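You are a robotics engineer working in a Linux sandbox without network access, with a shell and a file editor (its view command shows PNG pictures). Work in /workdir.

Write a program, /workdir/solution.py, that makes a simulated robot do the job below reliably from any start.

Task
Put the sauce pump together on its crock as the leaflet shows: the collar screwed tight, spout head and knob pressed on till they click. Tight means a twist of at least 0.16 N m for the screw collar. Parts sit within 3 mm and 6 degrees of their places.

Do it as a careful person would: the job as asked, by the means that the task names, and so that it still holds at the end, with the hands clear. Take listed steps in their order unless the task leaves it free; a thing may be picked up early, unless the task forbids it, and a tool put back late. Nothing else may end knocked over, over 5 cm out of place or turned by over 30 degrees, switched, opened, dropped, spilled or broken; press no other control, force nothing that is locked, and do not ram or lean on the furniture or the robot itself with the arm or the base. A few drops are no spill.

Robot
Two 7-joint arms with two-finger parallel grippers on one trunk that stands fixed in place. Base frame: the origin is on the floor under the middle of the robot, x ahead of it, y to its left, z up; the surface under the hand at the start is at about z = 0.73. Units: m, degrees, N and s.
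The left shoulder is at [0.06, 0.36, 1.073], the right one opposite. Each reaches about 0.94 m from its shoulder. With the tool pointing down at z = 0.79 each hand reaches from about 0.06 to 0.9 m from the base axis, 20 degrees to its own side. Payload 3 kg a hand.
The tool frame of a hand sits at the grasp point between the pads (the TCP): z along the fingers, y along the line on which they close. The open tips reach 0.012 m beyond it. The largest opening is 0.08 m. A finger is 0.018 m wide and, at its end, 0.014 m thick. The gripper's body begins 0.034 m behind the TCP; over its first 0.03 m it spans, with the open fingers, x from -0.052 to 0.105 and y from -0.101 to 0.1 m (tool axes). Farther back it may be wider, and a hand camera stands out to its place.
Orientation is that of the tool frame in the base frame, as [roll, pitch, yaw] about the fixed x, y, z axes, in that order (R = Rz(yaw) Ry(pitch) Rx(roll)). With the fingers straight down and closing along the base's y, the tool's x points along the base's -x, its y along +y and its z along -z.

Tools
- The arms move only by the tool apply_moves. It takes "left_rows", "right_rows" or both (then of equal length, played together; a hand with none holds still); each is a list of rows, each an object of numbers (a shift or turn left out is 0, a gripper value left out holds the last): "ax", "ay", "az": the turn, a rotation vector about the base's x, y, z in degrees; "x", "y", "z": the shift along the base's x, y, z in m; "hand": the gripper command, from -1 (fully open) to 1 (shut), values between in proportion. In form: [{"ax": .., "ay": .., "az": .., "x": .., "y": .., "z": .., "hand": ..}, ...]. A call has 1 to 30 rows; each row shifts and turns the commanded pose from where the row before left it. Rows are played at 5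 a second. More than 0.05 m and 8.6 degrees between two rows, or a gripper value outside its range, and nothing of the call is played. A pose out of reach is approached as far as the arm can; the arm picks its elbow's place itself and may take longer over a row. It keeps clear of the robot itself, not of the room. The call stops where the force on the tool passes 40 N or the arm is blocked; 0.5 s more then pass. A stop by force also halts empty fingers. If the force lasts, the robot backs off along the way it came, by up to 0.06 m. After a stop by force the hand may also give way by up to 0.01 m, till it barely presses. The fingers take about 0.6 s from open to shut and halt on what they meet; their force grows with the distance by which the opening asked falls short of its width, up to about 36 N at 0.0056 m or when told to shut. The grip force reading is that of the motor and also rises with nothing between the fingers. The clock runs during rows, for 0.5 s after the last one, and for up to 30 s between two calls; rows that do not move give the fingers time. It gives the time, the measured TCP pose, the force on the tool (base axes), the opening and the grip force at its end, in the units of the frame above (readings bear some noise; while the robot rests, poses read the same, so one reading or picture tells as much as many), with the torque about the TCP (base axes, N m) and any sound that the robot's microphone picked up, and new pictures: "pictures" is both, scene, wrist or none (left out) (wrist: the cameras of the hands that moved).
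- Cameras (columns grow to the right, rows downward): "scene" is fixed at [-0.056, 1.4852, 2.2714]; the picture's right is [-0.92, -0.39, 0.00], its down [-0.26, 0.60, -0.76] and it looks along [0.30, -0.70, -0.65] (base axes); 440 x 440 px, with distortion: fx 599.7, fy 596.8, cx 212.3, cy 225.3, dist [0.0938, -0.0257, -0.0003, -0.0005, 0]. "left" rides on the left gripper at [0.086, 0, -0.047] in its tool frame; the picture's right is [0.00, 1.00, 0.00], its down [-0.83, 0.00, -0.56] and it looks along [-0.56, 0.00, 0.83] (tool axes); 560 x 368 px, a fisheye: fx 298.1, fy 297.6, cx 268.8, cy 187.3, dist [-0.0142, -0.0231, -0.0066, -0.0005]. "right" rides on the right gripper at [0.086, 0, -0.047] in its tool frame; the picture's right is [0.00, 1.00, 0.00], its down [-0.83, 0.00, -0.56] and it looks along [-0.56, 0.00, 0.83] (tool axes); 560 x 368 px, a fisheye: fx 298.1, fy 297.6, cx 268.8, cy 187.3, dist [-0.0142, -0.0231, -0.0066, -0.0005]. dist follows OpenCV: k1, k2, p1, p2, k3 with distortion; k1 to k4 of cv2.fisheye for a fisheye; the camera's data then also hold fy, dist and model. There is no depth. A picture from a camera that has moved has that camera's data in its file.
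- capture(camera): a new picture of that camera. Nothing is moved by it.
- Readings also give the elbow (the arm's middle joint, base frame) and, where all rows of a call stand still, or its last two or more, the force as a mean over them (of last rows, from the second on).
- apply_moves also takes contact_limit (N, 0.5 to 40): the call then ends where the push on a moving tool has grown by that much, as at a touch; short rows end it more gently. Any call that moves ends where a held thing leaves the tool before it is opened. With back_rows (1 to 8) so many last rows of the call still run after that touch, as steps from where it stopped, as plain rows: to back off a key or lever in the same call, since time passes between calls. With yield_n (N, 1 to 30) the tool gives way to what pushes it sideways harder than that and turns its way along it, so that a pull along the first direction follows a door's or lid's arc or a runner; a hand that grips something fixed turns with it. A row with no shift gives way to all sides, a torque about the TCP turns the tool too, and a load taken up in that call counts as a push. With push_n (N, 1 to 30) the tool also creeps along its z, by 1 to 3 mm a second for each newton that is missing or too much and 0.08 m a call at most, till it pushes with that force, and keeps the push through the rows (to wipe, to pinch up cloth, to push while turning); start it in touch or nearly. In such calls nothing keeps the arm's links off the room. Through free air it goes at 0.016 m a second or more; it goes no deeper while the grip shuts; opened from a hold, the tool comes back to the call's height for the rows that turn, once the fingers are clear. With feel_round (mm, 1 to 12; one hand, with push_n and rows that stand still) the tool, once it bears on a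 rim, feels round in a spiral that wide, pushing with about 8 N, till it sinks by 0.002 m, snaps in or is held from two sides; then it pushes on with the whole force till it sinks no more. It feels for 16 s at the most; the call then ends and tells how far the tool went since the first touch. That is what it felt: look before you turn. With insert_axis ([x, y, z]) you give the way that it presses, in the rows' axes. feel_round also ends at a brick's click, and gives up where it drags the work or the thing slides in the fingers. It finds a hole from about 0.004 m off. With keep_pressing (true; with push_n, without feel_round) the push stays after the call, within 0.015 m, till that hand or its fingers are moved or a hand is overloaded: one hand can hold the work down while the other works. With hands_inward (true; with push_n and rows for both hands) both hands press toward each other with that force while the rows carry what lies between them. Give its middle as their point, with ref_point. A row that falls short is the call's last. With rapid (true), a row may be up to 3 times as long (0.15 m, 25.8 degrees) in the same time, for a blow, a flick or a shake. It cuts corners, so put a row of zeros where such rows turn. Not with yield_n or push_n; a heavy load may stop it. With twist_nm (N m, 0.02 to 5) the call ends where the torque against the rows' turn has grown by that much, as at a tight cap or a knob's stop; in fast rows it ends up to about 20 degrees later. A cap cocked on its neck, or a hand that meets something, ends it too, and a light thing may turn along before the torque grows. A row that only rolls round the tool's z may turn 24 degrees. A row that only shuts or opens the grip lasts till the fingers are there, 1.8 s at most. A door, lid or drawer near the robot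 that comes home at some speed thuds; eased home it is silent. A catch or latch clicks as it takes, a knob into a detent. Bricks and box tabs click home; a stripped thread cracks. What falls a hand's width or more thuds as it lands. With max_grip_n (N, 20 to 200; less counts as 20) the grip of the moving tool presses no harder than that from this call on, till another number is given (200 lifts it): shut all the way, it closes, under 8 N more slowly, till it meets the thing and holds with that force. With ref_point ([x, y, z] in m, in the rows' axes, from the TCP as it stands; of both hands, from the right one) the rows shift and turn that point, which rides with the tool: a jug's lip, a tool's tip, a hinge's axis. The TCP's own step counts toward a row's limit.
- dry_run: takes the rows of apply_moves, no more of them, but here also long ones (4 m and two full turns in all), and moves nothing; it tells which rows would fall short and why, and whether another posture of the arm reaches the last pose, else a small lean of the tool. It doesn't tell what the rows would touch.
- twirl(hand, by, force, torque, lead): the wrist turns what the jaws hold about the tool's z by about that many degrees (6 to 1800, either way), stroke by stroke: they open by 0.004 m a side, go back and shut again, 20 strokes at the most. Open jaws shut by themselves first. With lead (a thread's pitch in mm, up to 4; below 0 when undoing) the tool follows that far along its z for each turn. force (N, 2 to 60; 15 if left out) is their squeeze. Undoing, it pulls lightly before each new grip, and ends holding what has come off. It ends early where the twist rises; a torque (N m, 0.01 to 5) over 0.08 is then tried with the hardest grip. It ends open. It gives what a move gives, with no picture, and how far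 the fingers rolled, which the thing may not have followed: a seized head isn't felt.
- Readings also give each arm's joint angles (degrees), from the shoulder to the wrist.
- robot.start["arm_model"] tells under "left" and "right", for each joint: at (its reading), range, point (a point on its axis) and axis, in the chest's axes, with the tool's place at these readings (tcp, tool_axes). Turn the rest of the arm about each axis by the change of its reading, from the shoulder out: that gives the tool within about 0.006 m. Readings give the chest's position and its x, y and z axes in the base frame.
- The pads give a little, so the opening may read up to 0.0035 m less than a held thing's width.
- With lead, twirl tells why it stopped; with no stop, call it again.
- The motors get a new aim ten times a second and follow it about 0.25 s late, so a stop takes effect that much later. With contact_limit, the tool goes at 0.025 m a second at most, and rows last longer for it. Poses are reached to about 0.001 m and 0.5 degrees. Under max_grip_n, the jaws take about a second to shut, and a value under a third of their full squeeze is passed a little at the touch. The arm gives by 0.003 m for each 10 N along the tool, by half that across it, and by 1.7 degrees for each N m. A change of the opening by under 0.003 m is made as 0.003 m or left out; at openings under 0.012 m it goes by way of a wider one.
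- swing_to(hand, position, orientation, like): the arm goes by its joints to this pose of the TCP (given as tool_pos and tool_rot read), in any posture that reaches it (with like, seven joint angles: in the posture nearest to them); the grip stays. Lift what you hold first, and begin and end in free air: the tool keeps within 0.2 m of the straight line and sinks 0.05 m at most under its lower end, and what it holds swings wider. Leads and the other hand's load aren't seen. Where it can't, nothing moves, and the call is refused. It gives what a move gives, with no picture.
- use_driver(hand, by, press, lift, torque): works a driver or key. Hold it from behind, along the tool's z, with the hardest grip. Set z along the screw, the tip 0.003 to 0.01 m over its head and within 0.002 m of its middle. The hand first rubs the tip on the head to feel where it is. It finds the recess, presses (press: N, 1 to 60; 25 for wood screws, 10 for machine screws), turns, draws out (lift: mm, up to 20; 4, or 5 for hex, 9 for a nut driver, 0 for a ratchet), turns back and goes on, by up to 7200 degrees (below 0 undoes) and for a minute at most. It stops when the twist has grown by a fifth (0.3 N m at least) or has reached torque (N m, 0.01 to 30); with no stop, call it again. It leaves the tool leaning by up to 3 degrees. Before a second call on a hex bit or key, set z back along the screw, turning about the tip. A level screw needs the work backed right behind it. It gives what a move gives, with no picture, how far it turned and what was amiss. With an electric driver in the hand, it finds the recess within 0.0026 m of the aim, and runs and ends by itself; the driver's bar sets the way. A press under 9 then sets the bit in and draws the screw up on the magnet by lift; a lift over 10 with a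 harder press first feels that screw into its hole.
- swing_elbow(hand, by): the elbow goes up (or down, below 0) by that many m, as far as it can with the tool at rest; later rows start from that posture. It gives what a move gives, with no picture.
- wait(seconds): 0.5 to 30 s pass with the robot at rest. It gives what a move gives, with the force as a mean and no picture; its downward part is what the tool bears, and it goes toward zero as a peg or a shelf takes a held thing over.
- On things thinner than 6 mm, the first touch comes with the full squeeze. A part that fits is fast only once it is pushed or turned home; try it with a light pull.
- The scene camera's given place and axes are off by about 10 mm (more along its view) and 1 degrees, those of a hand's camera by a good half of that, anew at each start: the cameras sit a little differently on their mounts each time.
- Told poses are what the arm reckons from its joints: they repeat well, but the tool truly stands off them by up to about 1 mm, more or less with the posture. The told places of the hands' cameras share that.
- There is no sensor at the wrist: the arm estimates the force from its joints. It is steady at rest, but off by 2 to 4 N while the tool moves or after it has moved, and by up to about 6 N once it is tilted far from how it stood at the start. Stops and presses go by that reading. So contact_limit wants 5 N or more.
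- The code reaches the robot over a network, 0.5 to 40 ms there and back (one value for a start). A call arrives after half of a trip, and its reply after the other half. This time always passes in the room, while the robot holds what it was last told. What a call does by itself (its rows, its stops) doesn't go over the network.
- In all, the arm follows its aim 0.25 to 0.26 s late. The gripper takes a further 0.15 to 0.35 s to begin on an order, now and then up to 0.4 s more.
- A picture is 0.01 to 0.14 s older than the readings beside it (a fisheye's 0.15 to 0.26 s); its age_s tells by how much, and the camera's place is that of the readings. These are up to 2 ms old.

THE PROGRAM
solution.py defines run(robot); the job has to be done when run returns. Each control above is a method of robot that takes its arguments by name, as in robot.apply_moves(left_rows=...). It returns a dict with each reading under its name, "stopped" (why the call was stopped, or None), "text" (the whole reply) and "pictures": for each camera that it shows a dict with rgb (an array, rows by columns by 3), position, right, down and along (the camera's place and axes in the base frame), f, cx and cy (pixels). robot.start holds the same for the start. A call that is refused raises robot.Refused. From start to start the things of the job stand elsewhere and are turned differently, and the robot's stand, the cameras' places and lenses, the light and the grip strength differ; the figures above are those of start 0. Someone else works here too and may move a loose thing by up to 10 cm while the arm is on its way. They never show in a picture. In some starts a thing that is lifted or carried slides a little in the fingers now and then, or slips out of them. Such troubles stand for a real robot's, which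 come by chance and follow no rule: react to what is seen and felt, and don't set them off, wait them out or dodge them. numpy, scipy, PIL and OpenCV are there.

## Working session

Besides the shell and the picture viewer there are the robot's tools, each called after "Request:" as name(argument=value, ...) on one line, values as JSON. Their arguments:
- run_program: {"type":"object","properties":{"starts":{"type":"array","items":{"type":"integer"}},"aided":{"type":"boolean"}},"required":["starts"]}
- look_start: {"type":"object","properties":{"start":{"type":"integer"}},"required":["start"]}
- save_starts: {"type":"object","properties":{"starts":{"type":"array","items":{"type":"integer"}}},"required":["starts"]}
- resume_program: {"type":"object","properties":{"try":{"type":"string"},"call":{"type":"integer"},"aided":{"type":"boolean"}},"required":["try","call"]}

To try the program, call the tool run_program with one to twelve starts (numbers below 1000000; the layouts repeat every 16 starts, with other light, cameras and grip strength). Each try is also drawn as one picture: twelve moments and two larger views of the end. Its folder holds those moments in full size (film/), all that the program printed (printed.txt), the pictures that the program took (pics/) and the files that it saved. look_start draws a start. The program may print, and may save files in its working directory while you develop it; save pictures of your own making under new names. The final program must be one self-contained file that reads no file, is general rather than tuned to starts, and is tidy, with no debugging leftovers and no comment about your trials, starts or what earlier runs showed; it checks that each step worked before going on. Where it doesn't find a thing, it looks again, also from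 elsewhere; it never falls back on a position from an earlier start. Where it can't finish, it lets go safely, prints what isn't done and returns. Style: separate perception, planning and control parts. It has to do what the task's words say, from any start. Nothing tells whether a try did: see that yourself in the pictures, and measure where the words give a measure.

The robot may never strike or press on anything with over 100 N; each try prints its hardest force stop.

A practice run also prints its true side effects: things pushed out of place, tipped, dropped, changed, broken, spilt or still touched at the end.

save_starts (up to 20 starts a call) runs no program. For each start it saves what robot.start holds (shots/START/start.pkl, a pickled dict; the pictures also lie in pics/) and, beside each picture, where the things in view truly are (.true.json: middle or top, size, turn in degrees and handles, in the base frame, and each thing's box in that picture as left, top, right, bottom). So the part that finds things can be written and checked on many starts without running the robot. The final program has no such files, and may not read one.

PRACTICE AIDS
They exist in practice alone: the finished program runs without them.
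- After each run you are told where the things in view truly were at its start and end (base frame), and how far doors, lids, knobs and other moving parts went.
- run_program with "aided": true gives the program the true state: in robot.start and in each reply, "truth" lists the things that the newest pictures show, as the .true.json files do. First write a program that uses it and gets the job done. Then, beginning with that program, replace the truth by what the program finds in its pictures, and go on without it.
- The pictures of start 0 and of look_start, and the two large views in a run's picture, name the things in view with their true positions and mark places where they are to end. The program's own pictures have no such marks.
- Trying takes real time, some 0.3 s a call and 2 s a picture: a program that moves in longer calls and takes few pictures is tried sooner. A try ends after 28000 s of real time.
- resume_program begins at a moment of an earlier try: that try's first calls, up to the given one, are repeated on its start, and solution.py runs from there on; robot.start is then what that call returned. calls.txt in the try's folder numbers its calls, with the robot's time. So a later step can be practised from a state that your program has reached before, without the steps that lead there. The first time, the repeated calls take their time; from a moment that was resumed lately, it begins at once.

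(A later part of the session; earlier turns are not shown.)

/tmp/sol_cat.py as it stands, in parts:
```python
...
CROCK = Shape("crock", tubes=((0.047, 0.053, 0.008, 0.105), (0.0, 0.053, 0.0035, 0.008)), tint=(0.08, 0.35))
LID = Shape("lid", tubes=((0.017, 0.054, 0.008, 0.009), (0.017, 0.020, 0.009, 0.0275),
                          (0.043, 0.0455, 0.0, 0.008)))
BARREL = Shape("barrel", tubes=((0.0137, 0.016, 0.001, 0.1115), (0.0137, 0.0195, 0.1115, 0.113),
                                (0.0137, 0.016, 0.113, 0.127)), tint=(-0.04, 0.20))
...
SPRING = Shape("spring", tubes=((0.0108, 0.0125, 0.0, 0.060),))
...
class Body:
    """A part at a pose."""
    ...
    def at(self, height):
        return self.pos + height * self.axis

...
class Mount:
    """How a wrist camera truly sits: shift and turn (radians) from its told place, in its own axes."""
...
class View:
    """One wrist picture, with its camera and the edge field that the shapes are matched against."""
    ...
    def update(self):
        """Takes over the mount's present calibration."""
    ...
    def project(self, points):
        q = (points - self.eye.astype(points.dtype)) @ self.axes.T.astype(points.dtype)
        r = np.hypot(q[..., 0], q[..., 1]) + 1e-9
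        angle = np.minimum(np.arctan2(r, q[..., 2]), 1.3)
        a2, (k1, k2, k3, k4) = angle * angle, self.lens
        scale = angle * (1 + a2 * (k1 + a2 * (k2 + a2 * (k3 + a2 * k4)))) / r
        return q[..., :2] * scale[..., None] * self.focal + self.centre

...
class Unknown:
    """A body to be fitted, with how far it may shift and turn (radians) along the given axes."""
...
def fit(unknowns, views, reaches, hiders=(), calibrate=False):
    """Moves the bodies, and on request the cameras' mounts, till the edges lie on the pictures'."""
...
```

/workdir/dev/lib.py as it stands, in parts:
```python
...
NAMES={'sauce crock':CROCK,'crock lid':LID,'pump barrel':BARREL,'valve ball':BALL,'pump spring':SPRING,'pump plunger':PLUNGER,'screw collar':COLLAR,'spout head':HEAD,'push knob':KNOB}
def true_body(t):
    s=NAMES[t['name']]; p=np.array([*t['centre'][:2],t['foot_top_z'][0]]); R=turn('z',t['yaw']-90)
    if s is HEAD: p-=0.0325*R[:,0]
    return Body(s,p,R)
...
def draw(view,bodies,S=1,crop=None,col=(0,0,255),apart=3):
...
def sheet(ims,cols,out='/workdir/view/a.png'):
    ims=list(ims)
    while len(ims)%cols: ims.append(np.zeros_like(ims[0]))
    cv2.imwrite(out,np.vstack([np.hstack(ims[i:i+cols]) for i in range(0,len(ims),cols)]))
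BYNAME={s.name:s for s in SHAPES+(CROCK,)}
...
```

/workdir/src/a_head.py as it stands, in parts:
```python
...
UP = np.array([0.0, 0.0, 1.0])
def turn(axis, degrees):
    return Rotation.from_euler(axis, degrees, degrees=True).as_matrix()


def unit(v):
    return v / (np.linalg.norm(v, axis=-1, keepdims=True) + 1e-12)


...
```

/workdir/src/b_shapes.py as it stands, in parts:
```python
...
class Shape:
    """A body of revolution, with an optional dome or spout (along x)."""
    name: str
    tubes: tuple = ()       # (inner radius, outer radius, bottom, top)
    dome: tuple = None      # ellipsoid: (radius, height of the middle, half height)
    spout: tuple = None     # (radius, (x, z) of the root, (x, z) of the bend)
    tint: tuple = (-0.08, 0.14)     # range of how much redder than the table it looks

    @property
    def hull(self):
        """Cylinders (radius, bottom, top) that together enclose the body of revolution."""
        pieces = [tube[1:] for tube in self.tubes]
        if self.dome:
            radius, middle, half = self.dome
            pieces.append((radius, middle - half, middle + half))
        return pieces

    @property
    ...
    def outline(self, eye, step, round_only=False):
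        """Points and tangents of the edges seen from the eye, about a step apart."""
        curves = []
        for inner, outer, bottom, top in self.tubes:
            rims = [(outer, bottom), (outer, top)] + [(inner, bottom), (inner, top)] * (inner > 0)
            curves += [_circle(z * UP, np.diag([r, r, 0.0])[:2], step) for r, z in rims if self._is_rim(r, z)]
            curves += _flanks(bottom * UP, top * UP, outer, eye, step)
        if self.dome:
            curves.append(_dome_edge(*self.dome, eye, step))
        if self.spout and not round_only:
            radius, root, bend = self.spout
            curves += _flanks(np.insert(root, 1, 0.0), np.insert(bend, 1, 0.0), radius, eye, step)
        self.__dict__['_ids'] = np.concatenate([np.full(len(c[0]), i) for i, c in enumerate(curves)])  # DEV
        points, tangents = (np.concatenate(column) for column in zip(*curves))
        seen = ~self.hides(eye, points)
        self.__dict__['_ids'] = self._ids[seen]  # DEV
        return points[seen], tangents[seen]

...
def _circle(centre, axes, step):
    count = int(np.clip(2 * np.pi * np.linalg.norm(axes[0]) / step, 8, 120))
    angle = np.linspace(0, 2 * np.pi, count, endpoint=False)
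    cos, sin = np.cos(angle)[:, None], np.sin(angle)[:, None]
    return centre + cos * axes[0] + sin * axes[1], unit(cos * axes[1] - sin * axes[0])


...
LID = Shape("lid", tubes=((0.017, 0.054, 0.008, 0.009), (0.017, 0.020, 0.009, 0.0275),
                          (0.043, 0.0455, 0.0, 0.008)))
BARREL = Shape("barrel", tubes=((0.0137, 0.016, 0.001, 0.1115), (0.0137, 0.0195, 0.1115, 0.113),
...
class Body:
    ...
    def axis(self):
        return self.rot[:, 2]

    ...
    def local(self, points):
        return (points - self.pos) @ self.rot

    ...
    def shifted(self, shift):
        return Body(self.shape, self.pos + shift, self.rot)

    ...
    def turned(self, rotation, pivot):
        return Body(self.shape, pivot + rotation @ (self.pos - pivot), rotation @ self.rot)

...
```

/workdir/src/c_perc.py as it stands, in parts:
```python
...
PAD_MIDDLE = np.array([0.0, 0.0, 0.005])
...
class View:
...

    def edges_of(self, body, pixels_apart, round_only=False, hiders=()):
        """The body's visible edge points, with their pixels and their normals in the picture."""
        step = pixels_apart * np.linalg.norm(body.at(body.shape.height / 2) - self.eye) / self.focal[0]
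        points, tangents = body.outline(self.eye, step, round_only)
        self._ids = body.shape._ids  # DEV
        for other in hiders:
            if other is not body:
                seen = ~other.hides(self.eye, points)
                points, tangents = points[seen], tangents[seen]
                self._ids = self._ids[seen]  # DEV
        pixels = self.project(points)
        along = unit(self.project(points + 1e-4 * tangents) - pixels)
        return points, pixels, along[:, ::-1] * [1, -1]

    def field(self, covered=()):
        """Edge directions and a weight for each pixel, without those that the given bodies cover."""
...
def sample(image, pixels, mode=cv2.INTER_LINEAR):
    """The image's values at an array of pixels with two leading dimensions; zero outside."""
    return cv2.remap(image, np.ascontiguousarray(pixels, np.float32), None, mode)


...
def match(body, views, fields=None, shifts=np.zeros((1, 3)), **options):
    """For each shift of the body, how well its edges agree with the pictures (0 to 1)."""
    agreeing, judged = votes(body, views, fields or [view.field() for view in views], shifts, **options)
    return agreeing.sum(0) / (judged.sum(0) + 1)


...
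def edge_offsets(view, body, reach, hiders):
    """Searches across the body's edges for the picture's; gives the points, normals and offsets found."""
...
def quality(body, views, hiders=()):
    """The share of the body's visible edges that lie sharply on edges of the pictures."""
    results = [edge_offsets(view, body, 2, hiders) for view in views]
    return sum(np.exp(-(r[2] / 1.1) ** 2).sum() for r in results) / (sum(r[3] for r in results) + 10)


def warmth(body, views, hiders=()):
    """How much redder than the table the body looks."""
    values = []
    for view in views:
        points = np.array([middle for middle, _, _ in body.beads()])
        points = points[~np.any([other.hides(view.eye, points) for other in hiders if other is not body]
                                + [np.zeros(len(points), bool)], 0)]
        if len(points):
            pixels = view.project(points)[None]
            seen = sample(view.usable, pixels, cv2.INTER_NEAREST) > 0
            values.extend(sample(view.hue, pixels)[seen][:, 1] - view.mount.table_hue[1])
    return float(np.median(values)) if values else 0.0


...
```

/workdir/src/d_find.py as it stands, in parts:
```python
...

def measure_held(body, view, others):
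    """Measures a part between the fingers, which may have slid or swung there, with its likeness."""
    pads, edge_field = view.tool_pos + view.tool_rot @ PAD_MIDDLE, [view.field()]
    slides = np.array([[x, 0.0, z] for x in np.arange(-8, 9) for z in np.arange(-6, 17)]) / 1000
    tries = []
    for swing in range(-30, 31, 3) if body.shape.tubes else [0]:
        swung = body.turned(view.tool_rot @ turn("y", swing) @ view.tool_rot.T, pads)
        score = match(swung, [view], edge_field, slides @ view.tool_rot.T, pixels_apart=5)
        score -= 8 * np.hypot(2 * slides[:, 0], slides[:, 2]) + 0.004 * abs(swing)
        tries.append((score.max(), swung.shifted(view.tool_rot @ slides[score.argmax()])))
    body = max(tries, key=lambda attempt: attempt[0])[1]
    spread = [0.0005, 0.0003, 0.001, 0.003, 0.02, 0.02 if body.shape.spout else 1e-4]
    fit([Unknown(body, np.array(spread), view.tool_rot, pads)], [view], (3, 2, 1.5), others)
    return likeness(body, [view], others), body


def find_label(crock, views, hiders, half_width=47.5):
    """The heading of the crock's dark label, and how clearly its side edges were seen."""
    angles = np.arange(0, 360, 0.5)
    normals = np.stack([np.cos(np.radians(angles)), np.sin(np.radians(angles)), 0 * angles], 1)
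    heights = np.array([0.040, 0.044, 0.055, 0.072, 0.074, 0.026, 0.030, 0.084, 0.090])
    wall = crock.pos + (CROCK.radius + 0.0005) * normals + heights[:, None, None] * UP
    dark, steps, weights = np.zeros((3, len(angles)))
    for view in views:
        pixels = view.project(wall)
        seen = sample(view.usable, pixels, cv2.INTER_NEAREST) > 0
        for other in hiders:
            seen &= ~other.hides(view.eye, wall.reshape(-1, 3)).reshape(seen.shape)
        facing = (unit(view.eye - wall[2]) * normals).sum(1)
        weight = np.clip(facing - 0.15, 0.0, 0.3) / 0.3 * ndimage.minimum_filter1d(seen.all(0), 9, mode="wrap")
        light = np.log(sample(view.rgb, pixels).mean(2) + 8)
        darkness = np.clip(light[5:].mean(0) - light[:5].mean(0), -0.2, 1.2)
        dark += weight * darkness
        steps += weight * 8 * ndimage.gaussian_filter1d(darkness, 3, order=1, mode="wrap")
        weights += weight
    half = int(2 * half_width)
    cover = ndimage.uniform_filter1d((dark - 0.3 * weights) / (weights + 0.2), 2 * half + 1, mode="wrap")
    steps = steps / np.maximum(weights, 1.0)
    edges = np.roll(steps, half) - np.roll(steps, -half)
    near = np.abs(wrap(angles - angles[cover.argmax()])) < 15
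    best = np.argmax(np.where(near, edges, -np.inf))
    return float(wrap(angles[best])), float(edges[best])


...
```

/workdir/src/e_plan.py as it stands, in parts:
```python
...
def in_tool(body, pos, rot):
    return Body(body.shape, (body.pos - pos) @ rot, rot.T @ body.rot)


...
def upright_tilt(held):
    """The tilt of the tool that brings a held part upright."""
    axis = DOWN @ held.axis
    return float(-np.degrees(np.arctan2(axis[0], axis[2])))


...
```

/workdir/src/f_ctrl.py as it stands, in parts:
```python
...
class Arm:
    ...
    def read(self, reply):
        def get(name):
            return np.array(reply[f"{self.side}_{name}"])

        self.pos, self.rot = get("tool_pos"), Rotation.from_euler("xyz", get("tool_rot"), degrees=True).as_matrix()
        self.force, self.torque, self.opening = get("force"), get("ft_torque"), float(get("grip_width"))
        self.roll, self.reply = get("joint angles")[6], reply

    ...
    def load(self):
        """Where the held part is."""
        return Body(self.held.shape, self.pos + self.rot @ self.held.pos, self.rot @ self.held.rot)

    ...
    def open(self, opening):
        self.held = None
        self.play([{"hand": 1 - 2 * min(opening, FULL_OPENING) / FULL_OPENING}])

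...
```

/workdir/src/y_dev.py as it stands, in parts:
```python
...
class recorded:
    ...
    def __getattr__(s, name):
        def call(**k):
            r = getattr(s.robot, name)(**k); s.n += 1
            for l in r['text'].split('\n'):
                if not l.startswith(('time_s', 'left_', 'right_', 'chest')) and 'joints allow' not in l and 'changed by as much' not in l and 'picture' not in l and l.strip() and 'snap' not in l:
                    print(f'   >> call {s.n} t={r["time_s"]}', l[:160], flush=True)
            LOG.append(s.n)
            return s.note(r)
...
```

```bash
cd /workdir/dev; cat >> lib.py <<'EOF'

def run_views(folder):
    out=[]
    with open(glob.glob(f'/workdir/runs/{folder}*')[0]+'/views.pkl','rb') as f:
        while True:
            try: d=pickle.load(f)
            except EOFError: break
            out.append(d)
    return out
def mkview(d):
    m=Mount(); m.__dict__.update(d['mount']); return View(d['pic'],m,d['pos'],d['rot'],d['width'])
def truths(d): return {NAMES[t['name']]:t for t in d['truth'] or [] if t['name'] in NAMES}
EOF
cat > t14.py <<'EOF'
from lib import *
D=run_views('016_start28')
for d in D[12:]:
    T=truths(d)
    print(d['call'],d['arm'],d['pos'].round(4),[ (s.name,T[s]['centre'],T[s]['tilt'],T[s]['foot_top_z']) for s in (LID,BARREL,SPRING) if s in T])
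print(T[SPRING])
ims=[]
for d in D:
    if d['call'] in (76,102,115,119,121,133):
        v=mkview(d); T=truths(d)
        bs=[true_body(T[s]) for s in (CROCK,LID,BARREL) if s in T]
        if d['held']: bs.append(Body(BYNAME[d['held'][0]],d['pos']+d['rot']@d['held'][1],d['rot']@d['held'][2]))
        ims.append(draw(v,bs,3,(190,60,360,330),apart=6))
sheet(ims,3)
EOF
python t14.py
```

```text
29 left [0.6473 0.283  0.8946] [('lid', [0.655, 0.295, 0.744], 0, [0.73, 0.758]), ('barrel', [0.767, 0.016, 0.794], 0, [0.73, 0.857]), ('spring', [0.743, -0.051, 0.76], 0, [0.73, 0.79])]
32 left [0.6553 0.2958 0.7947] [('lid', [0.655, 0.295, 0.744], 0, [0.73, 0.758]), ('barrel', [0.767, 0.016, 0.794], 0, [0.73, 0.857]), ('spring', [0.743, -0.051, 0.76], 0, [0.73, 0.79])]
37 left [0.6556 0.2952 0.7544] [('lid', [0.655, 0.295, 0.744], 0, [0.73, 0.758]), ('barrel', [0.767, 0.016, 0.794], 0, [0.73, 0.857]), ('spring', [0.743, -0.051, 0.76], 0, [0.73, 0.79])]
41 left [0.6634 0.1378 0.9073] [('lid', [0.663, 0.138, 0.897], 0, [0.883, 0.911]), ('barrel', [0.767, 0.016, 0.794], 0, [0.73, 0.857]), ('spring', [0.743, -0.051, 0.76], 0, [0.73, 0.79])]
43 left [0.6629 0.1374 0.8713] [('lid', [0.663, 0.138, 0.861], 0, [0.847, 0.875]), ('barrel', [0.767, 0.016, 0.794], 0, [0.73, 0.857]), ('spring', [0.743, -0.051, 0.76], 0, [0.73, 0.79])]
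51 left [0.6629 0.1378 0.8941] [('lid', [0.663, 0.137, 0.842], 0, [0.828, 0.856]), ('barrel', [0.767, 0.016, 0.794], 0, [0.73, 0.857]), ('spring', [0.743, -0.051, 0.76], 0, [0.73, 0.79])]
53 left [0.761  0.004  0.8942] [('lid', [0.663, 0.137, 0.842], 0, [0.828, 0.856]), ('barrel', [0.767, 0.016, 0.794], 0, [0.73, 0.857]), ('spring', [0.743, -0.051, 0.76], 0, [0.73, 0.79])]
56 left [0.7669 0.0171 0.8949] [('lid', [0.663, 0.137, 0.842], 0, [0.828, 0.856]), ('barrel', [0.767, 0.016, 0.794], 0, [0.73, 0.857]), ('spring', [0.743, -0.051, 0.76], 0, [0.73, 0.79])]
61 left [0.7671 0.017  0.8594] [('lid', [0.663, 0.137, 0.842], 0, [0.828, 0.856]), ('barrel', [0.767, 0.016, 0.794], 0, [0.73, 0.857]), ('spring', [0.743, -0.051, 0.76], 0, [0.73, 0.79])]
65 left [0.6629 0.1374 1.0113] [('lid', [0.663, 0.137, 0.842], 0, [0.828, 0.856]), ('barrel', [0.662, 0.137, 0.945], 0, [0.881, 1.009]), ('spring', [0.743, -0.051, 0.76], 0, [0.73, 0.79])]
67 left [0.6632 0.1371 0.9974] [('lid', [0.663, 0.137, 0.842], 0, [0.828, 0.856]), ('barrel', [0.662, 0.137, 0.931], 0, [0.868, 0.995]), ('spring', [0.743, -0.051, 0.76], 0, [0.73, 0.79])]
76 left [0.6648 0.1377 0.8948] [('lid', [0.663, 0.137, 0.842], 0, [0.828, 0.856]), ('barrel', [0.664, 0.137, 0.809], 0, [0.746, 0.873]), ('spring', [0.743, -0.051, 0.76], 0, [0.73, 0.79])]
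80 left [0.4974 0.0529 0.91  ] [('lid', [0.663, 0.137, 0.842], 0, [0.828, 0.856]), ('barrel', [0.664, 0.137, 0.809], 0, [0.746, 0.873]), ('spring', [0.743, -0.051, 0.76], 0, [0.73, 0.79])]
83 left [0.5072 0.056  0.7854] [('lid', [0.663, 0.137, 0.842], 0, [0.828, 0.856]), ('barrel', [0.664, 0.137, 0.809], 0, [0.746, 0.873]), ('spring', [0.743, -0.051, 0.76], 0, [0.73, 0.79])]
88 left [0.5104 0.0547 0.7438] [('lid', [0.663, 0.137, 0.842], 0, [0.828, 0.856]), ('barrel', [0.664, 0.137, 0.809], 0, [0.746, 0.873]), ('spring', [0.743, -0.051, 0.76], 0, [0.73, 0.79])]
92 left [0.6651 0.1364 0.9124] [('lid', [0.663, 0.137, 0.842], 0, [0.828, 0.856]), ('barrel', [0.664, 0.137, 0.809], 0, [0.746, 0.873]), ('spring', [0.743, -0.051, 0.76], 0, [0.73, 0.79])]
94 left [0.6649 0.137  0.8982] [('lid', [0.663, 0.137, 0.842], 0, [0.828, 0.856]), ('barrel', [0.664, 0.137, 0.809], 0, [0.746, 0.873]), ('spring', [0.743, -0.051, 0.76], 0, [0.73, 0.79])]
102 left [0.6634 0.1376 0.9104] [('lid', [0.663, 0.137, 0.842], 0, [0.828, 0.856]), ('barrel', [0.663, 0.138, 0.809], 0, [0.746, 0.873]), ('spring', [0.743, -0.051, 0.76], 0, [0.73, 0.79])]
107 right [ 0.7536 -0.0601  0.9095] [('lid', [0.663, 0.137, 0.842], 0, [0.828, 0.856]), ('barrel', [0.663, 0.138, 0.809], 0, [0.746, 0.873]), ('spring', [0.743, -0.051, 0.76], 0, [0.73, 0.79])]
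110 right [ 0.7433 -0.0507  0.8286] [('lid', [0.663, 0.137, 0.842], 0, [0.828, 0.856]), ('barrel', [0.663, 0.138, 0.809], 0, [0.746, 0.873]), ('spring', [0.743, -0.051, 0.76], 0, [0.73, 0.79])]
115 right [ 0.7425 -0.0494  0.7858] [('lid', [0.663, 0.137, 0.842], 0, [0.828, 0.856]), ('barrel', [0.663, 0.138, 0.809], 0, [0.746, 0.873]), ('spring', [0.742, -0.05, 0.76], 1, [0.73, 0.79])]
119 right [0.6652 0.1367 0.9547] [('lid', [0.663, 0.137, 0.842], 0, [0.828, 0.856]), ('barrel', [0.663, 0.138, 0.809], 0, [0.746, 0.873]), ('spring', [0.665, 0.135, 0.929], 1, [0.899, 0.959])]
121 right [0.6665 0.1373 0.9406] [('lid', [0.663, 0.137, 0.842], 0, [0.828, 0.856]), ('barrel', [0.663, 0.138, 0.809], 0, [0.746, 0.873]), ('spring', [0.666, 0.135, 0.915], 3, [0.884, 0.946])]
127 right [0.6674 0.1389 0.9404] [('lid', [0.663, 0.137, 0.842], 0, [0.828, 0.856]), ('barrel', [0.664, 0.137, 0.809], 0, [0.746, 0.873]), ('spring', [0.666, 0.135, 0.915], 7, [0.884, 0.947])]
133 right [0.6681 0.1393 0.9403] [('lid', [0.663, 0.137, 0.842], 0, [0.828, 0.856]), ('barrel', [0.664, 0.137, 0.809], 0, [0.746, 0.873]), ('spring', [0.667, 0.135, 0.915], 9, [0.883, 0.947])]
139 right [0.6679 0.1392 0.9427] [('lid', [0.663, 0.137, 0.842], 0, [0.828, 0.856]), ('barrel', [0.664, 0.137, 0.809], 0, [0.746, 0.873]), ('spring', [0.667, 0.135, 0.917], 7, [0.886, 0.949])]
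145 right [0.6674 0.1396 0.9419] [('lid', [0.663, 0.137, 0.842], 0, [0.828, 0.856]), ('barrel', [0.664, 0.137, 0.809], 0, [0.746, 0.873]), ('spring', [0.666, 0.135, 0.917], 8, [0.885, 0.948])]
151 right [0.6679 0.1401 0.9428] [('lid', [0.663, 0.137, 0.842], 0, [0.828, 0.856]), ('barrel', [0.664, 0.137, 0.809], 0, [0.746, 0.873]), ('spring', [0.666, 0.135, 0.918], 9, [0.886, 0.95])]
157 right [0.6681 0.1406 0.9437] [('lid', [0.663, 0.137, 0.842], 0, [0.828, 0.856]), ('barrel', [0.664, 0.137, 0.809], 0, [0.746, 0.873]), ('spring', [0.667, 0.137, 0.919], 6, [0.887, 0.95])]
163 right [0.6676 0.1405 0.9429] [('lid', [0.663, 0.137, 0.842], 0, [0.828, 0.856]), ('barrel', [0.664, 0.137, 0.809], 0, [0.746, 0.873]), ('spring', [0.666, 0.137, 0.918], 7, [0.886, 0.949])]
168 right [0.6669 0.1388 0.9429] [('lid', [0.663, 0.137, 0.842], 0, [0.828, 0.856]), ('barrel', [0.664, 0.137, 0.809], 0, [0.746, 0.873]), ('spring', [0.665, 0.134, 0.918], 9, [0.886, 0.95])]
{'name': 'pump spring', 'centre': [0.665, 0.134, 0.918], 'size': [0.025, 0.025, 0.06], 'yaw': -120.0, 'tilt': 9, 'foot_top_z': [0.886, 0.95]}
```

View /workdir/view/a.png

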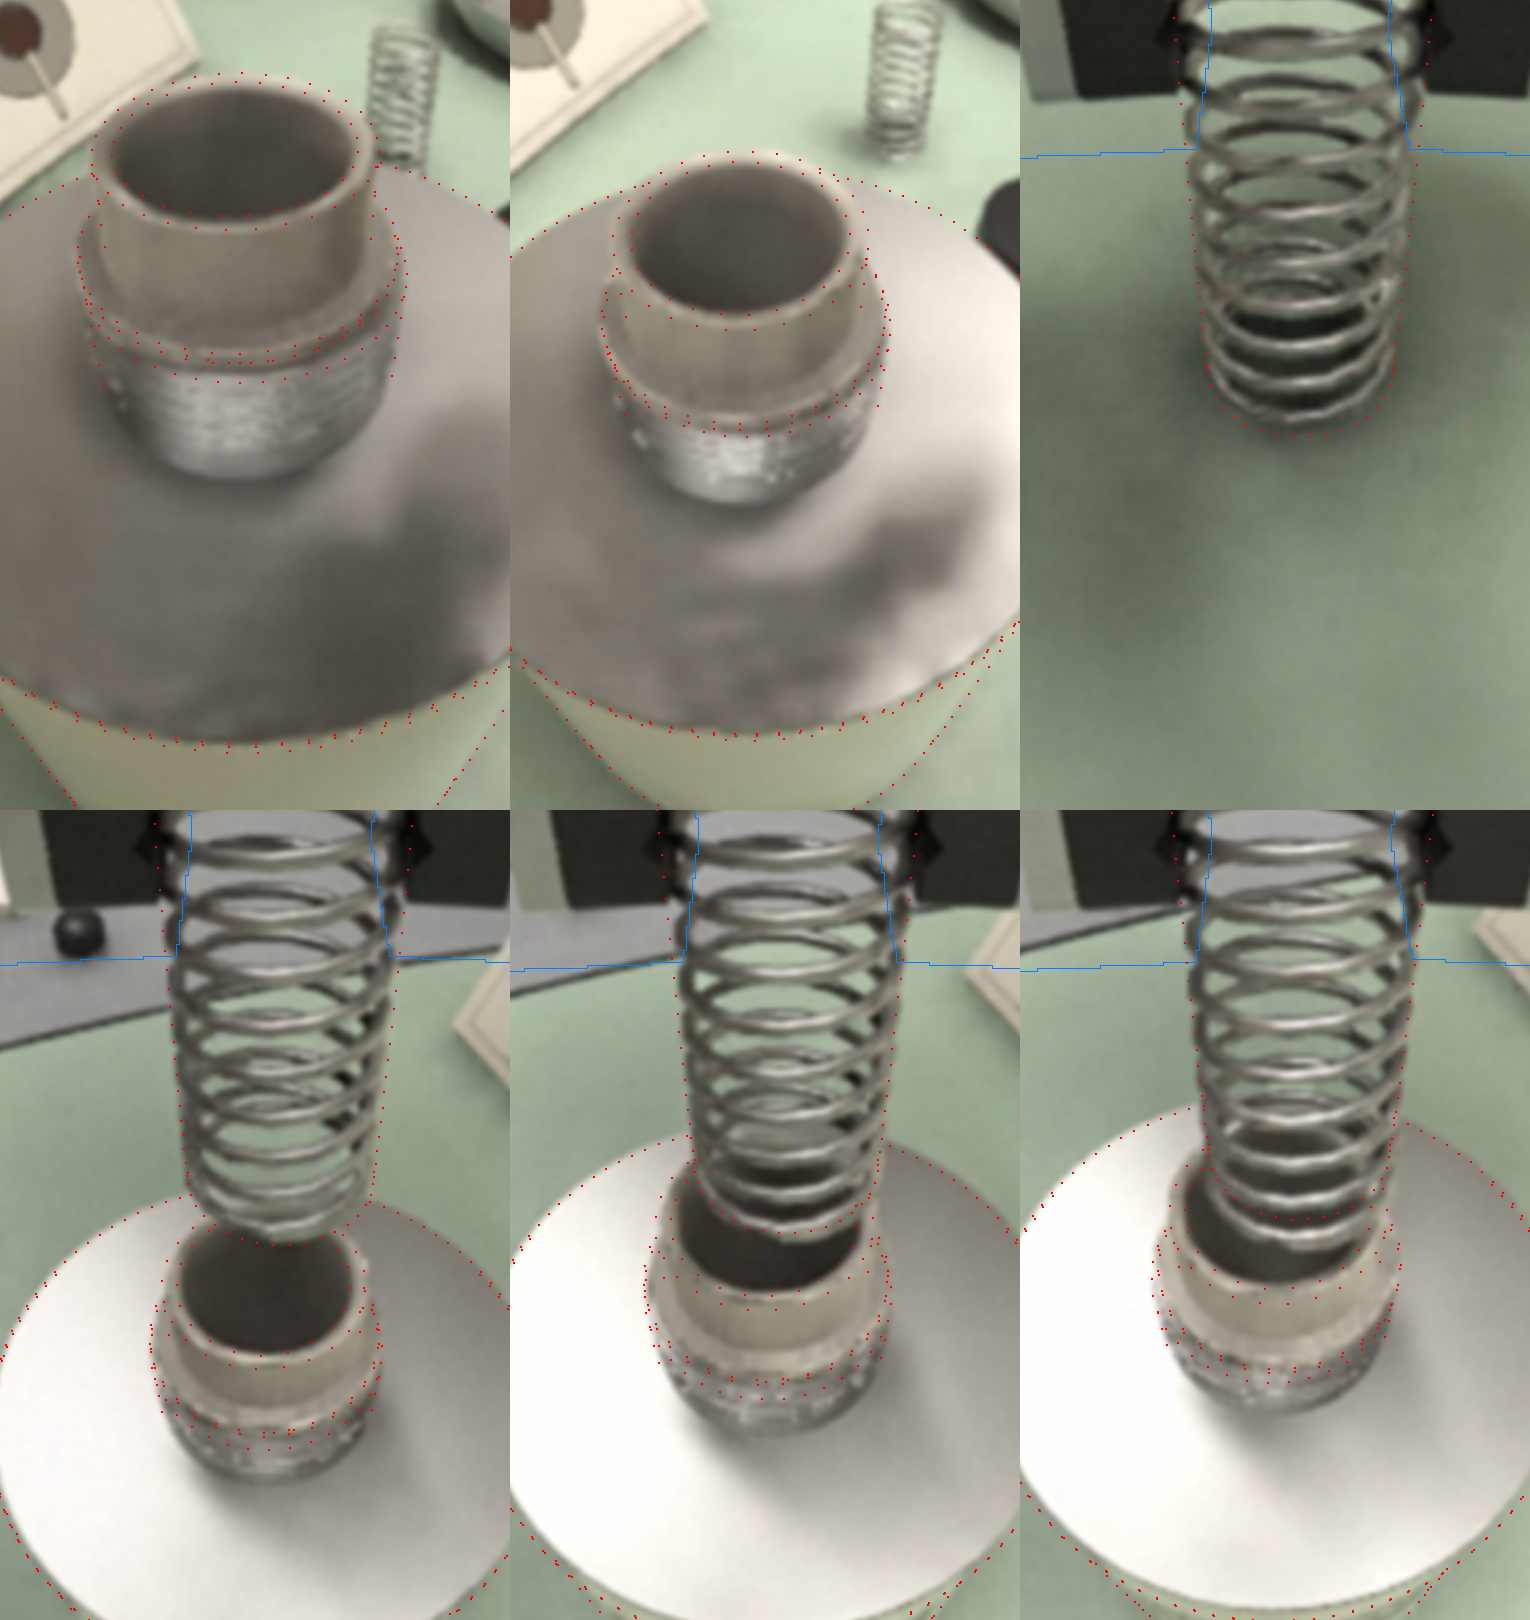

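```bash
cd /workdir/dev; cat dims.py; cat > t15.py <<'EOF'
from lib import *
D=run_views('016_start28')
print({t['name']:t['size'] for d in D for t in d['truth'] or []})
ims=[]
for d in D:
    if d['call'] in (51,76,102,94):
        v=mkview(d); T=truths(d)
        bs=[true_body(T[s]) for s in (CROCK,LID,BARREL)[:2+(d['call']>60)]]
        for b,z in zip(bs,(0.73,0.828,0.746)): b.pos[2]=z
        fit([Unknown(b,np.array([.001,.001,.0003,1e-4,1e-4,1e-4])) for b in bs],[v],(3,2,1.5))
        print(d['call'],[b.pos.round(4) for b in bs])
        c=v.project(bs[1].at(0.03)).astype(int)
        ims.append(draw(v,bs,5,(c[0]-70,c[1]-70,c[0]+70,c[1]+80),apart=4))
sheet(ims,2)
EOF
python t15.py
```

```text
from lib import *
import collections
def curve_stats(pairs,reach=2.5):
    """pairs: (view, body, hiders). Per rim: radial and axial residual in mm."""
    acc=collections.defaultdict(list)
    for v,b,hid in pairs:
        allp=v.edges_of(b,3,hiders=hid); ids0=v._ids.copy(); ok=sample(v.usable,allp[1][None],cv2.INTER_NEAREST)[0]>0 if len(ids0) else []
        P,n,o,_=edge_offsets(v,b,reach,hid)
        if not len(P): continue
        ids=v._ids; px=v.project(P); L=b.local(P)
        rad=unit(L*[1,1,0])@b.rot.T; r=np.hypot(L[:,0],L[:,1])
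        g=lambda d:((v.project(P+1e-5*d)-px)*n).sum(1)/1e-5
        gr,gz=g(rad),g(b.axis); gy=g(np.sign(L[:,1:2])*b.rot[:,1])
        for i in np.unique(ids0):
            m=ids==i
            acc[(b.shape.name,i)].append((np.c_[gr[m],gz[m],gy[m],o[m],r[m],L[m,2]],((ids0==i)&ok).sum()))
    for (n,i),a in sorted(acc.items()):
        A=np.vstack([x for x,_ in a]); tot=sum(t for _,t in a)
        if len(A)<10: continue
        rim=A[:,5].std()<1e-5; spout=A[:,4].std()>0.005
        J=A[:,[2,1]] if spout else A[:,:2] if rim else A[:,:1]
        x=np.zeros(J.shape[1])
        for _ in range(6):
            w=1/(1+((A[:,3]-J@x)/0.5)**2); x=np.linalg.solve((J.T*w)@J+np.eye(len(x))*1e5,(J.T*w)@A[:,3])
        print(f"{n:10s} {i:2d} {'rim' if rim else 'spout' if spout else 'wall'} r={A[:,4].mean()*1e3:5.1f} z={A[:,5].mean()*1e3:5.1f} n={len(A):4d} found={len(A)/tot:.2f} d={np.round(x*1e3,2)} res={np.median(abs(A[:,3]-J@x)):.2f}")
def regrid(b,views,r=0.005,spins=(0,),ro=False):
    F=[v.field() for v in views]; g=np.arange(-r,r+1e-9,0.0005); S=np.array([[x,y,0] for x in g for y in g])
    sc=[(match(b.spun(a),views,F,S,round_only=ro),a) for a in spins]; s,a=max(sc,key=lambda t:t[0].max())
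    c=b.spun(a).shifted(S[s.argmax()]); b.pos,b.rot=c.pos,c.rot; return s.max(),a,S[s.argmax()]
if __name__=='__main__':
    B,C,V=pickle.load(open('/tmp/s0.pkl','rb'))
    B={n:Body([s for s in SHAPES if s.name==n][0],b.pos,b.rot) for n,b in B.items() if n!='barrel'}
    hv=[C['head%d'%i] for i in range(3)]
    print(regrid(B['spout head'],hv,spins=range(-6,7,2)))
    C=list(C.values())
    fit([standing(b,1e-5) for n,b in B.items() if n not in('spring',)],C,(2,2,1.5,1.5),calibrate=True)
    curve_stats([(v,b,list(B.values())) for v in C for n,b in B.items() if n!='spring' and np.linalg.norm(b.pos-v.eye)<0.28])
{'sauce crock': [0.106, 0.106, 0.105], 'crock lid': [0.108, 0.108, 0.028], 'pump barrel': [0.039, 0.039, 0.127], 'valve ball': [0.018, 0.018, 0.018], 'pump spring': [0.025, 0.025, 0.06], 'pump plunger': [0.026, 0.026, 0.088], 'screw collar': [0.051, 0.051, 0.035], 'spout head': [0.034, 0.099, 0.035], 'push knob': [0.04, 0.04, 0.02], 'crank grip': [0.025, 0.025, 0.045], 'tier spacer': [0.044, 0.044, 0.016], 'crank nut': [0.028, 0.028, 0.023], 'small parts board': [0.11, 0.048, 0.024], 'churn crank': [0.088, 0.026, 0.046], 'can lid': [0.106, 0.106, 0.027], 'leaflet': [0.42, 0.193, 0.265], 'large tier': [0.11, 0.11, 0.027], 'fountain basin': [0.161, 0.161, 0.03], 'fountain base': [0.14, 0.14, 0.084]}
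51 [array([0.6627, 0.1375, 0.73  ]), array([0.6633, 0.1369, 0.828 ])]
76 [array([0.6626, 0.1376, 0.7301]), array([0.6634, 0.1372, 0.828 ]), array([0.6642, 0.1375, 0.7458])]
94 [array([0.6626, 0.1375, 0.73  ]), array([0.6634, 0.1371, 0.8279]), array([0.6641, 0.1375, 0.7459])]
102 [array([0.6626, 0.1378, 0.73  ]), array([0.6635, 0.1373, 0.8279]), array([0.6637, 0.1381, 0.7461])]
```

View /workdir/view/a.png

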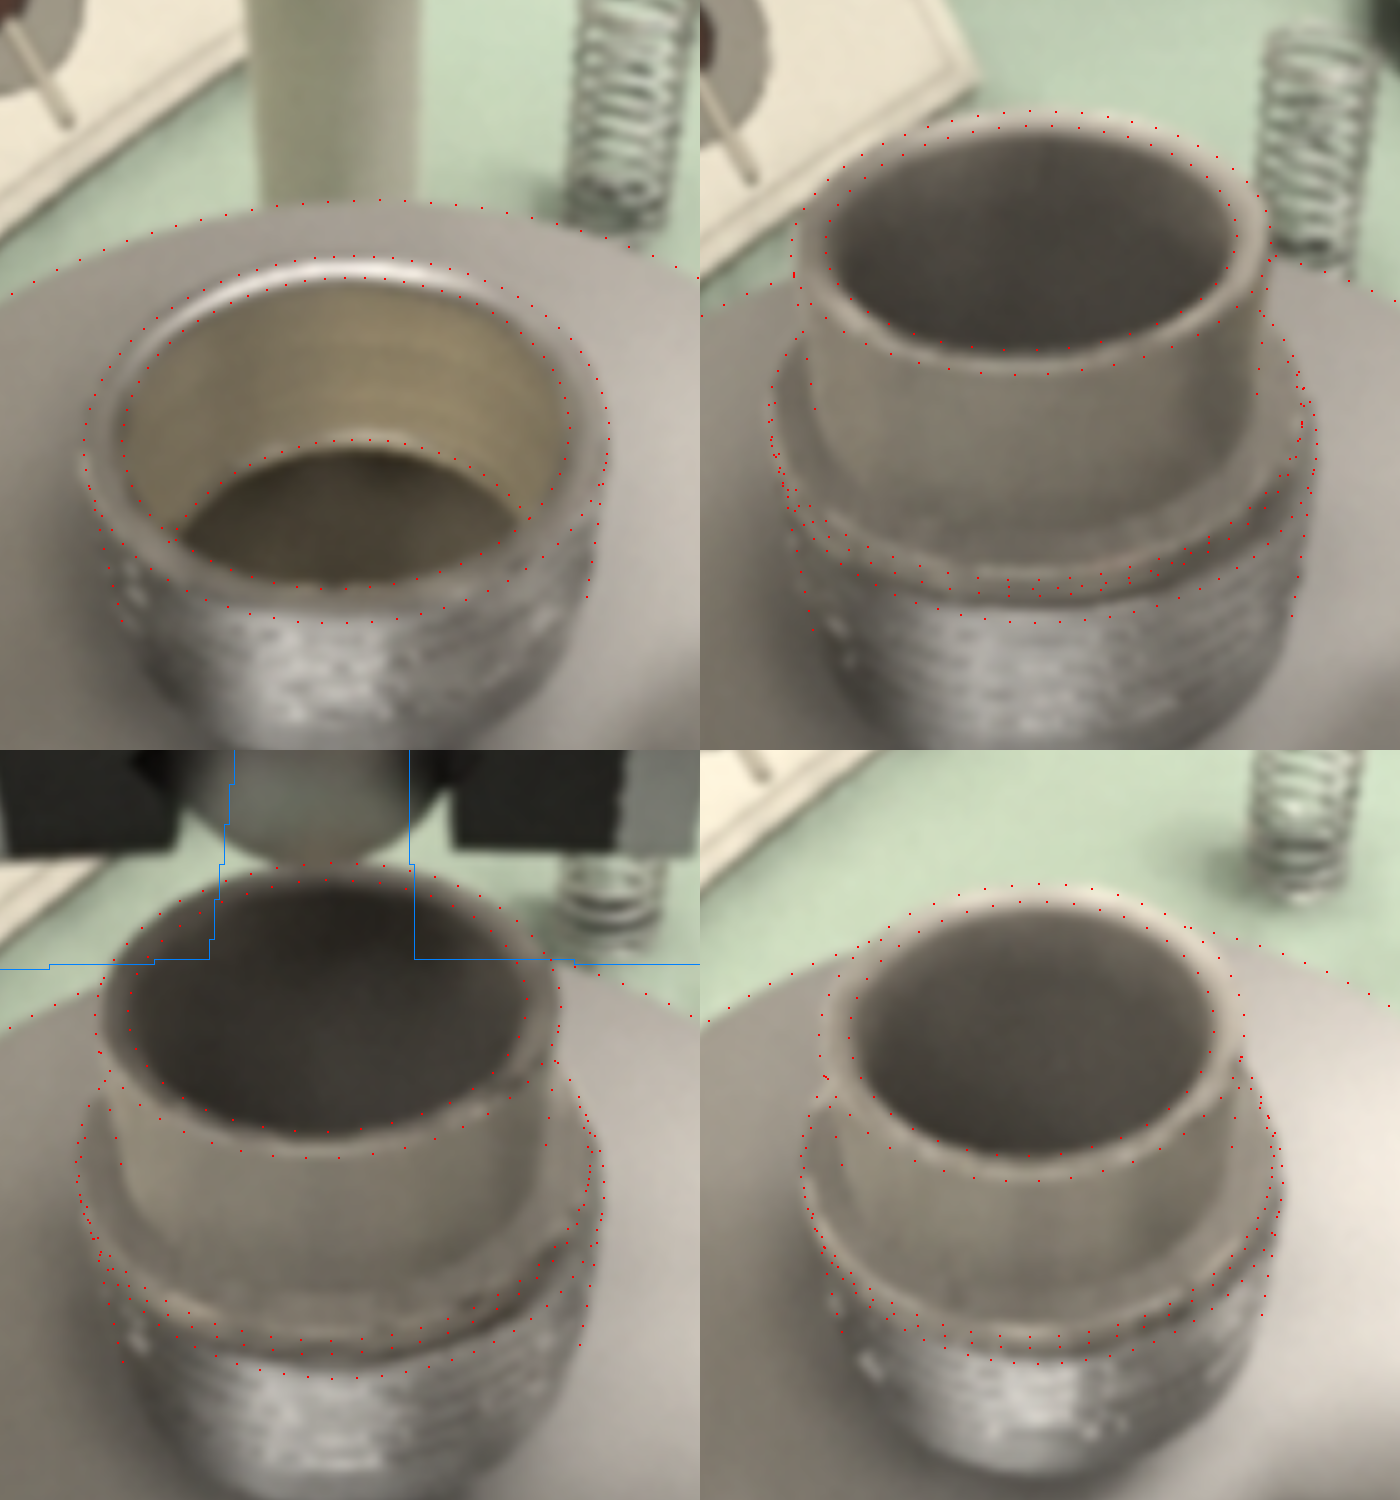

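```bash
cd /workdir; python - <<'EOF'
import re
def sub(f,a,b,n=1):
    s=open(f).read(); assert s.count(a)>=1,(f,a); assert n!=1 or s.count(a)==1,(f,a,s.count(a)); open(f,'w').write(s.replace(a,b))
f='src/b_shapes.py'
sub(f,'''    tint: tuple = (-0.08, 0.14)     # range of how much redder than the table it looks
''','''    tint: tuple = (-0.08, 0.14)     # range of how much redder than the table it looks
    play: float = 0.001     # how far off the middle of the part below it can sit in the pump
    marks: tuple = None     # (points, tangents) of edges that stand in for the outline
''')
sub(f,'''        curves = []
        for inner, outer, bottom, top in self.tubes:
            rims''','''        if self.marks:
            self.__dict__['_ids'] = np.zeros(len(self.marks[0]), int)  # DEV
            return self.marks
        curves = []
        for inner, outer, bottom, top in self.tubes:
            rims''')
sub(f,'''(0.043, 0.0455, 0.0, 0.008)))''','''(0.043, 0.0455, 0.0, 0.008)), play=0.0017)''')
f='src/c_perc.py'
sub(f,'''    def edges_of(self''','''    def slopes(self, points, normals):
        """How many pixels each point moves along its normal for a metre along each of the base's axes."""
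        pixels = self.project(points)
        return np.stack([((self.project(points + 1e-5 * e) - pixels) * normals).sum(1) / 1e-5 for e in np.eye(3)], 1)

    def edges_of(self''')
sub(f,'''            pixels = view.project(points)
            slope = np.stack([((view.project(points + 1e-5 * e) - pixels) * normals).sum(1) / 1e-5
                              for e in np.eye(3)], 1)
''','''            slope = view.slopes(points, normals)
''')
f='src/d_find.py'
s=open(f).read()
a=s.index('def measure_held'); b=s.index('def find_label')
s=s[:a]+'''def portrait(body, view):
    """The part's edges just where this picture shows them, so that a later picture tells how it has moved."""
    shape, reach = body.shape, 2
    if shape is SPRING:
        coils = [_circle(z * UP, np.diag([0.0117, 0.0117, 0.0])[:2], 0.0015) for z in np.arange(0, 0.06, 0.0008)]
        shape, reach = replace(shape, marks=tuple(np.concatenate(column) for column in zip(*coils))), 1
    points, normals, offsets, _ = edge_offsets(view, replace(body, shape=shape), reach, ())
    slopes = view.slopes(points, normals)
    points = points + slopes * (offsets / (slopes ** 2).sum(1))[:, None]
    seen = sample(view.directions, view.project(points)[None])[0]
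    clear = seen[:, 0] * (normals[:, 0] ** 2 - normals[:, 1] ** 2) + seen[:, 1] * 2 * normals.prod(1) > 0.6
    tangents = unit(np.cross(slopes, points - view.eye))
    return replace(shape, marks=(body.local(points[clear]), tangents[clear] @ body.rot))


def measure_held(body, looks, view):
    """Measures a part between the fingers, which may have slid or swung there, with the share of edges found."""
    pads, edge_field = view.tool_pos + view.tool_rot @ PAD_MIDDLE, [view.field()]
    slides = np.array([[x, 0.0, z] for x in np.arange(-10, 11) for z in np.arange(-6, 21)]) / 1000
    tries = [(1.0, replace(body, shape=looks))]
    for swing in range(-30, 31, 2) if looks.tubes else [0]:
        swung = tries[0][1].turned(view.tool_rot @ turn("y", swing) @ view.tool_rot.T, pads)
        score = match(swung, [view], edge_field, slides @ view.tool_rot.T)
        score -= 5 * np.linalg.norm(slides, axis=1) + 0.003 * abs(swing)
        tries.append((score.max(), swung.shifted(view.tool_rot @ slides[score.argmax()])))
    results = []
    spread = [0.0005, 0.0002, 0.001, 0.002, 0.02, 0.03 if looks.spout else 1e-4]
    for _, found in sorted(tries, key=lambda attempt: -attempt[0])[:5]:
        found = found.shifted(0.0)
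        fit([Unknown(found, np.array(spread), view.tool_rot, pads)], [view], (2, 1.5, 1.5))
        score = quality(found, [view])
        results.append((score - 10 * np.linalg.norm(found.pos - body.pos), score, replace(found, shape=body.shape)))
    return max(results, key=lambda result: result[0])[1:]


'''+s[b:]
open(f,'w').write(s)
sub('src/y_dev.py','r["time_s"]','r.get("time_s")')
EOF
cd dev; cat > t16.py <<'EOF'
from lib import *
D=run_views(sys.argv[1])
ims=[]; cur=None
for d in D:
    if not d['held']: cur=None; continue
    v=mkview(d); T=truths(d); sh=BYNAME[d['held'][0]]
    if cur!=sh:
        cur=sh; H=Body(sh,*d['held'][1:]); b=Body(sh,d['pos']+d['rot']@H.pos,d['rot']@H.rot); L=portrait(b,v); print(sh.name,len(L.marks[0]))
        t0=(np.array(T[sh]['centre'])-d['pos'])@d['rot']
    b=Body(sh,d['pos']+d['rot']@H.pos,d['rot']@H.rot); t=time.time()
    s,m=measure_held(b,L,v); h=in_tool(m,d['pos'],d['rot']); mid=sh.height/2
    print(d['call'],f"{s:.2f} q0={quality(replace(b,shape=L),[v]):.2f}",'bottom',((h.pos-H.pos)*1e3).round(1),'mid',((h.at(mid)-H.at(mid))*1e3).round(1),'true mid',(((np.array(T[sh]['centre'])-d['pos'])@d['rot']-t0)*1e3).round(1),'swing',round(upright_tilt(h)-upright_tilt(H),1),'tilt',np.degrees(np.arccos(m.axis[2])).round(1),'true',T[sh]['tilt'],f'{time.time()-t:.1f}s')
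    if d['call'] in map(int,sys.argv[2:]): ims.append(draw(v,[replace(m,shape=L)],3,(190,100,360,330)))
if ims: sheet(ims,3)
EOF
python t16.py 016_start28 61 67 94 115 121 133
```

```text
lid 180
37 0.93 q0=0.93 bottom [-0.  0. -0.] mid [-0.  0. -0.] true mid [0. 0. 0.] swing 0.0 tilt 0.0 true 0 0.2s
41 0.74 q0=0.49 bottom [-0.3 -0.2 -0.2] mid [-0.3 -0.2 -0.2] true mid [ 0.1  0.3 -0.1] swing 0.2 tilt 0.3 true 0 0.2s
43 0.70 q0=0.54 bottom [-0.4 -0.1 -0.2] mid [-0.3 -0.1 -0.2] true mid [ 0.1  1.  -0.1] swing 0.3 tilt 0.4 true 0 0.2s
barrel 174
61 0.94 q0=0.94 bottom [ 0. -0. -0.] mid [ 0. -0. -0.] true mid [0. 0. 0.] swing 0.0 tilt 0.0 true 0 0.2s
65 0.61 q0=0.47 bottom [ 0.  -0.2  0.4] mid [-0.  -0.2  0.4] true mid [0.8 0.3 0.8] swing -0.0 tilt 0.3 true 0 0.2s
67 0.63 q0=0.47 bottom [-1.9  0.2  0.4] mid [-0.8  0.1  0.3] true mid [1.2 0.2 0.9] swing 1.0 tilt 1.0 true 0 0.2s
ball 12
88 0.54 q0=0.54 bottom [0. 0. 0.] mid [0. 0. 0.] true mid [0. 0. 0.] swing 0.0 tilt 0.0 true 1 0.0s
92 0.51 q0=0.48 bottom [ 0.   0.  -0.1] mid [ 0.   0.  -0.1] true mid [ 0.3 -0.3 -0.4] swing 0.0 tilt 0.3 true 1 0.0s
94 0.39 q0=0.25 bottom [-0.   0.  -0.3] mid [-0.   0.  -0.3] true mid [-0.3 -0.5 -0.6] swing 0.0 tilt 0.1 true 0 0.0s
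spring 1188
115 0.98 q0=0.98 bottom [-0.  0. -0.] mid [ 0. -0. -0.] true mid [0. 0. 0.] swing 0.0 tilt 0.0 true 1 1.3s
119 0.63 q0=0.54 bottom [0.1 0.  0.2] mid [0.1 0.  0.2] true mid [ 0.7 -0.4 -0.2] swing 0.1 tilt 0.2 true 1 1.3s
121 0.65 q0=0.53 bottom [ 0.1 -0.2 -0.4] mid [ 0.1 -0.2 -0.4] true mid [ 0.3 -0.3 -0.1] swing 0.1 tilt 2.6 true 3 1.3s
127 0.60 q0=0.50 bottom [ 1.4  0.1 -0.4] mid [ 0.8  0.1 -0.3] true mid [ 0.6  0.1 -0.2] swing -1.0 tilt 7.2 true 7 1.4s
133 0.60 q0=0.50 bottom [ 1.8  0.1 -0.3] mid [ 0.6  0.  -0.2] true mid [ 0.7 -0.3 -0.2] swing -2.1 tilt 8.7 true 9 1.2s
139 0.54 q0=0.44 bottom [ 3.3  0.1 -0.6] mid [ 1.6  0.  -0.5] true mid [ 2.  -0.4 -0.1] swing -3.1 tilt 6.5 true 7 1.4s
145 0.53 q0=0.41 bottom [ 4.2  0.1 -0.9] mid [ 1.9  0.1 -0.6] true mid [ 2.6 -0.2 -0.9] swing -4.3 tilt 7.3 true 8 1.3s
151 0.52 q0=0.44 bottom [ 5.  -0.  -1.7] mid [ 2.8 -0.  -1.5] true mid [ 3.1  0.2 -1. ] swing -4.3 tilt 7.7 true 9 1.3s
157 0.46 q0=0.39 bottom [ 5.7  0.  -1.1] mid [ 2.3  0.  -0.6] true mid [ 3.  -0.1 -1.4] swing -6.5 tilt 6.3 true 6 1.2s
163 0.43 q0=0.39 bottom [-0.5 -0.2  0.2] mid [-0.3 -0.2  0.1] true mid [ 3.2  0.3 -1.2] swing 0.3 tilt 0.8 true 7 1.3s
168 0.50 q0=0.38 bottom [ 9. -0. -3.] mid [ 4.6 -0.  -2.3] true mid [ 4.4  0.3 -1.3] swing -8.4 tilt 8.2 true 9 1.2s
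```

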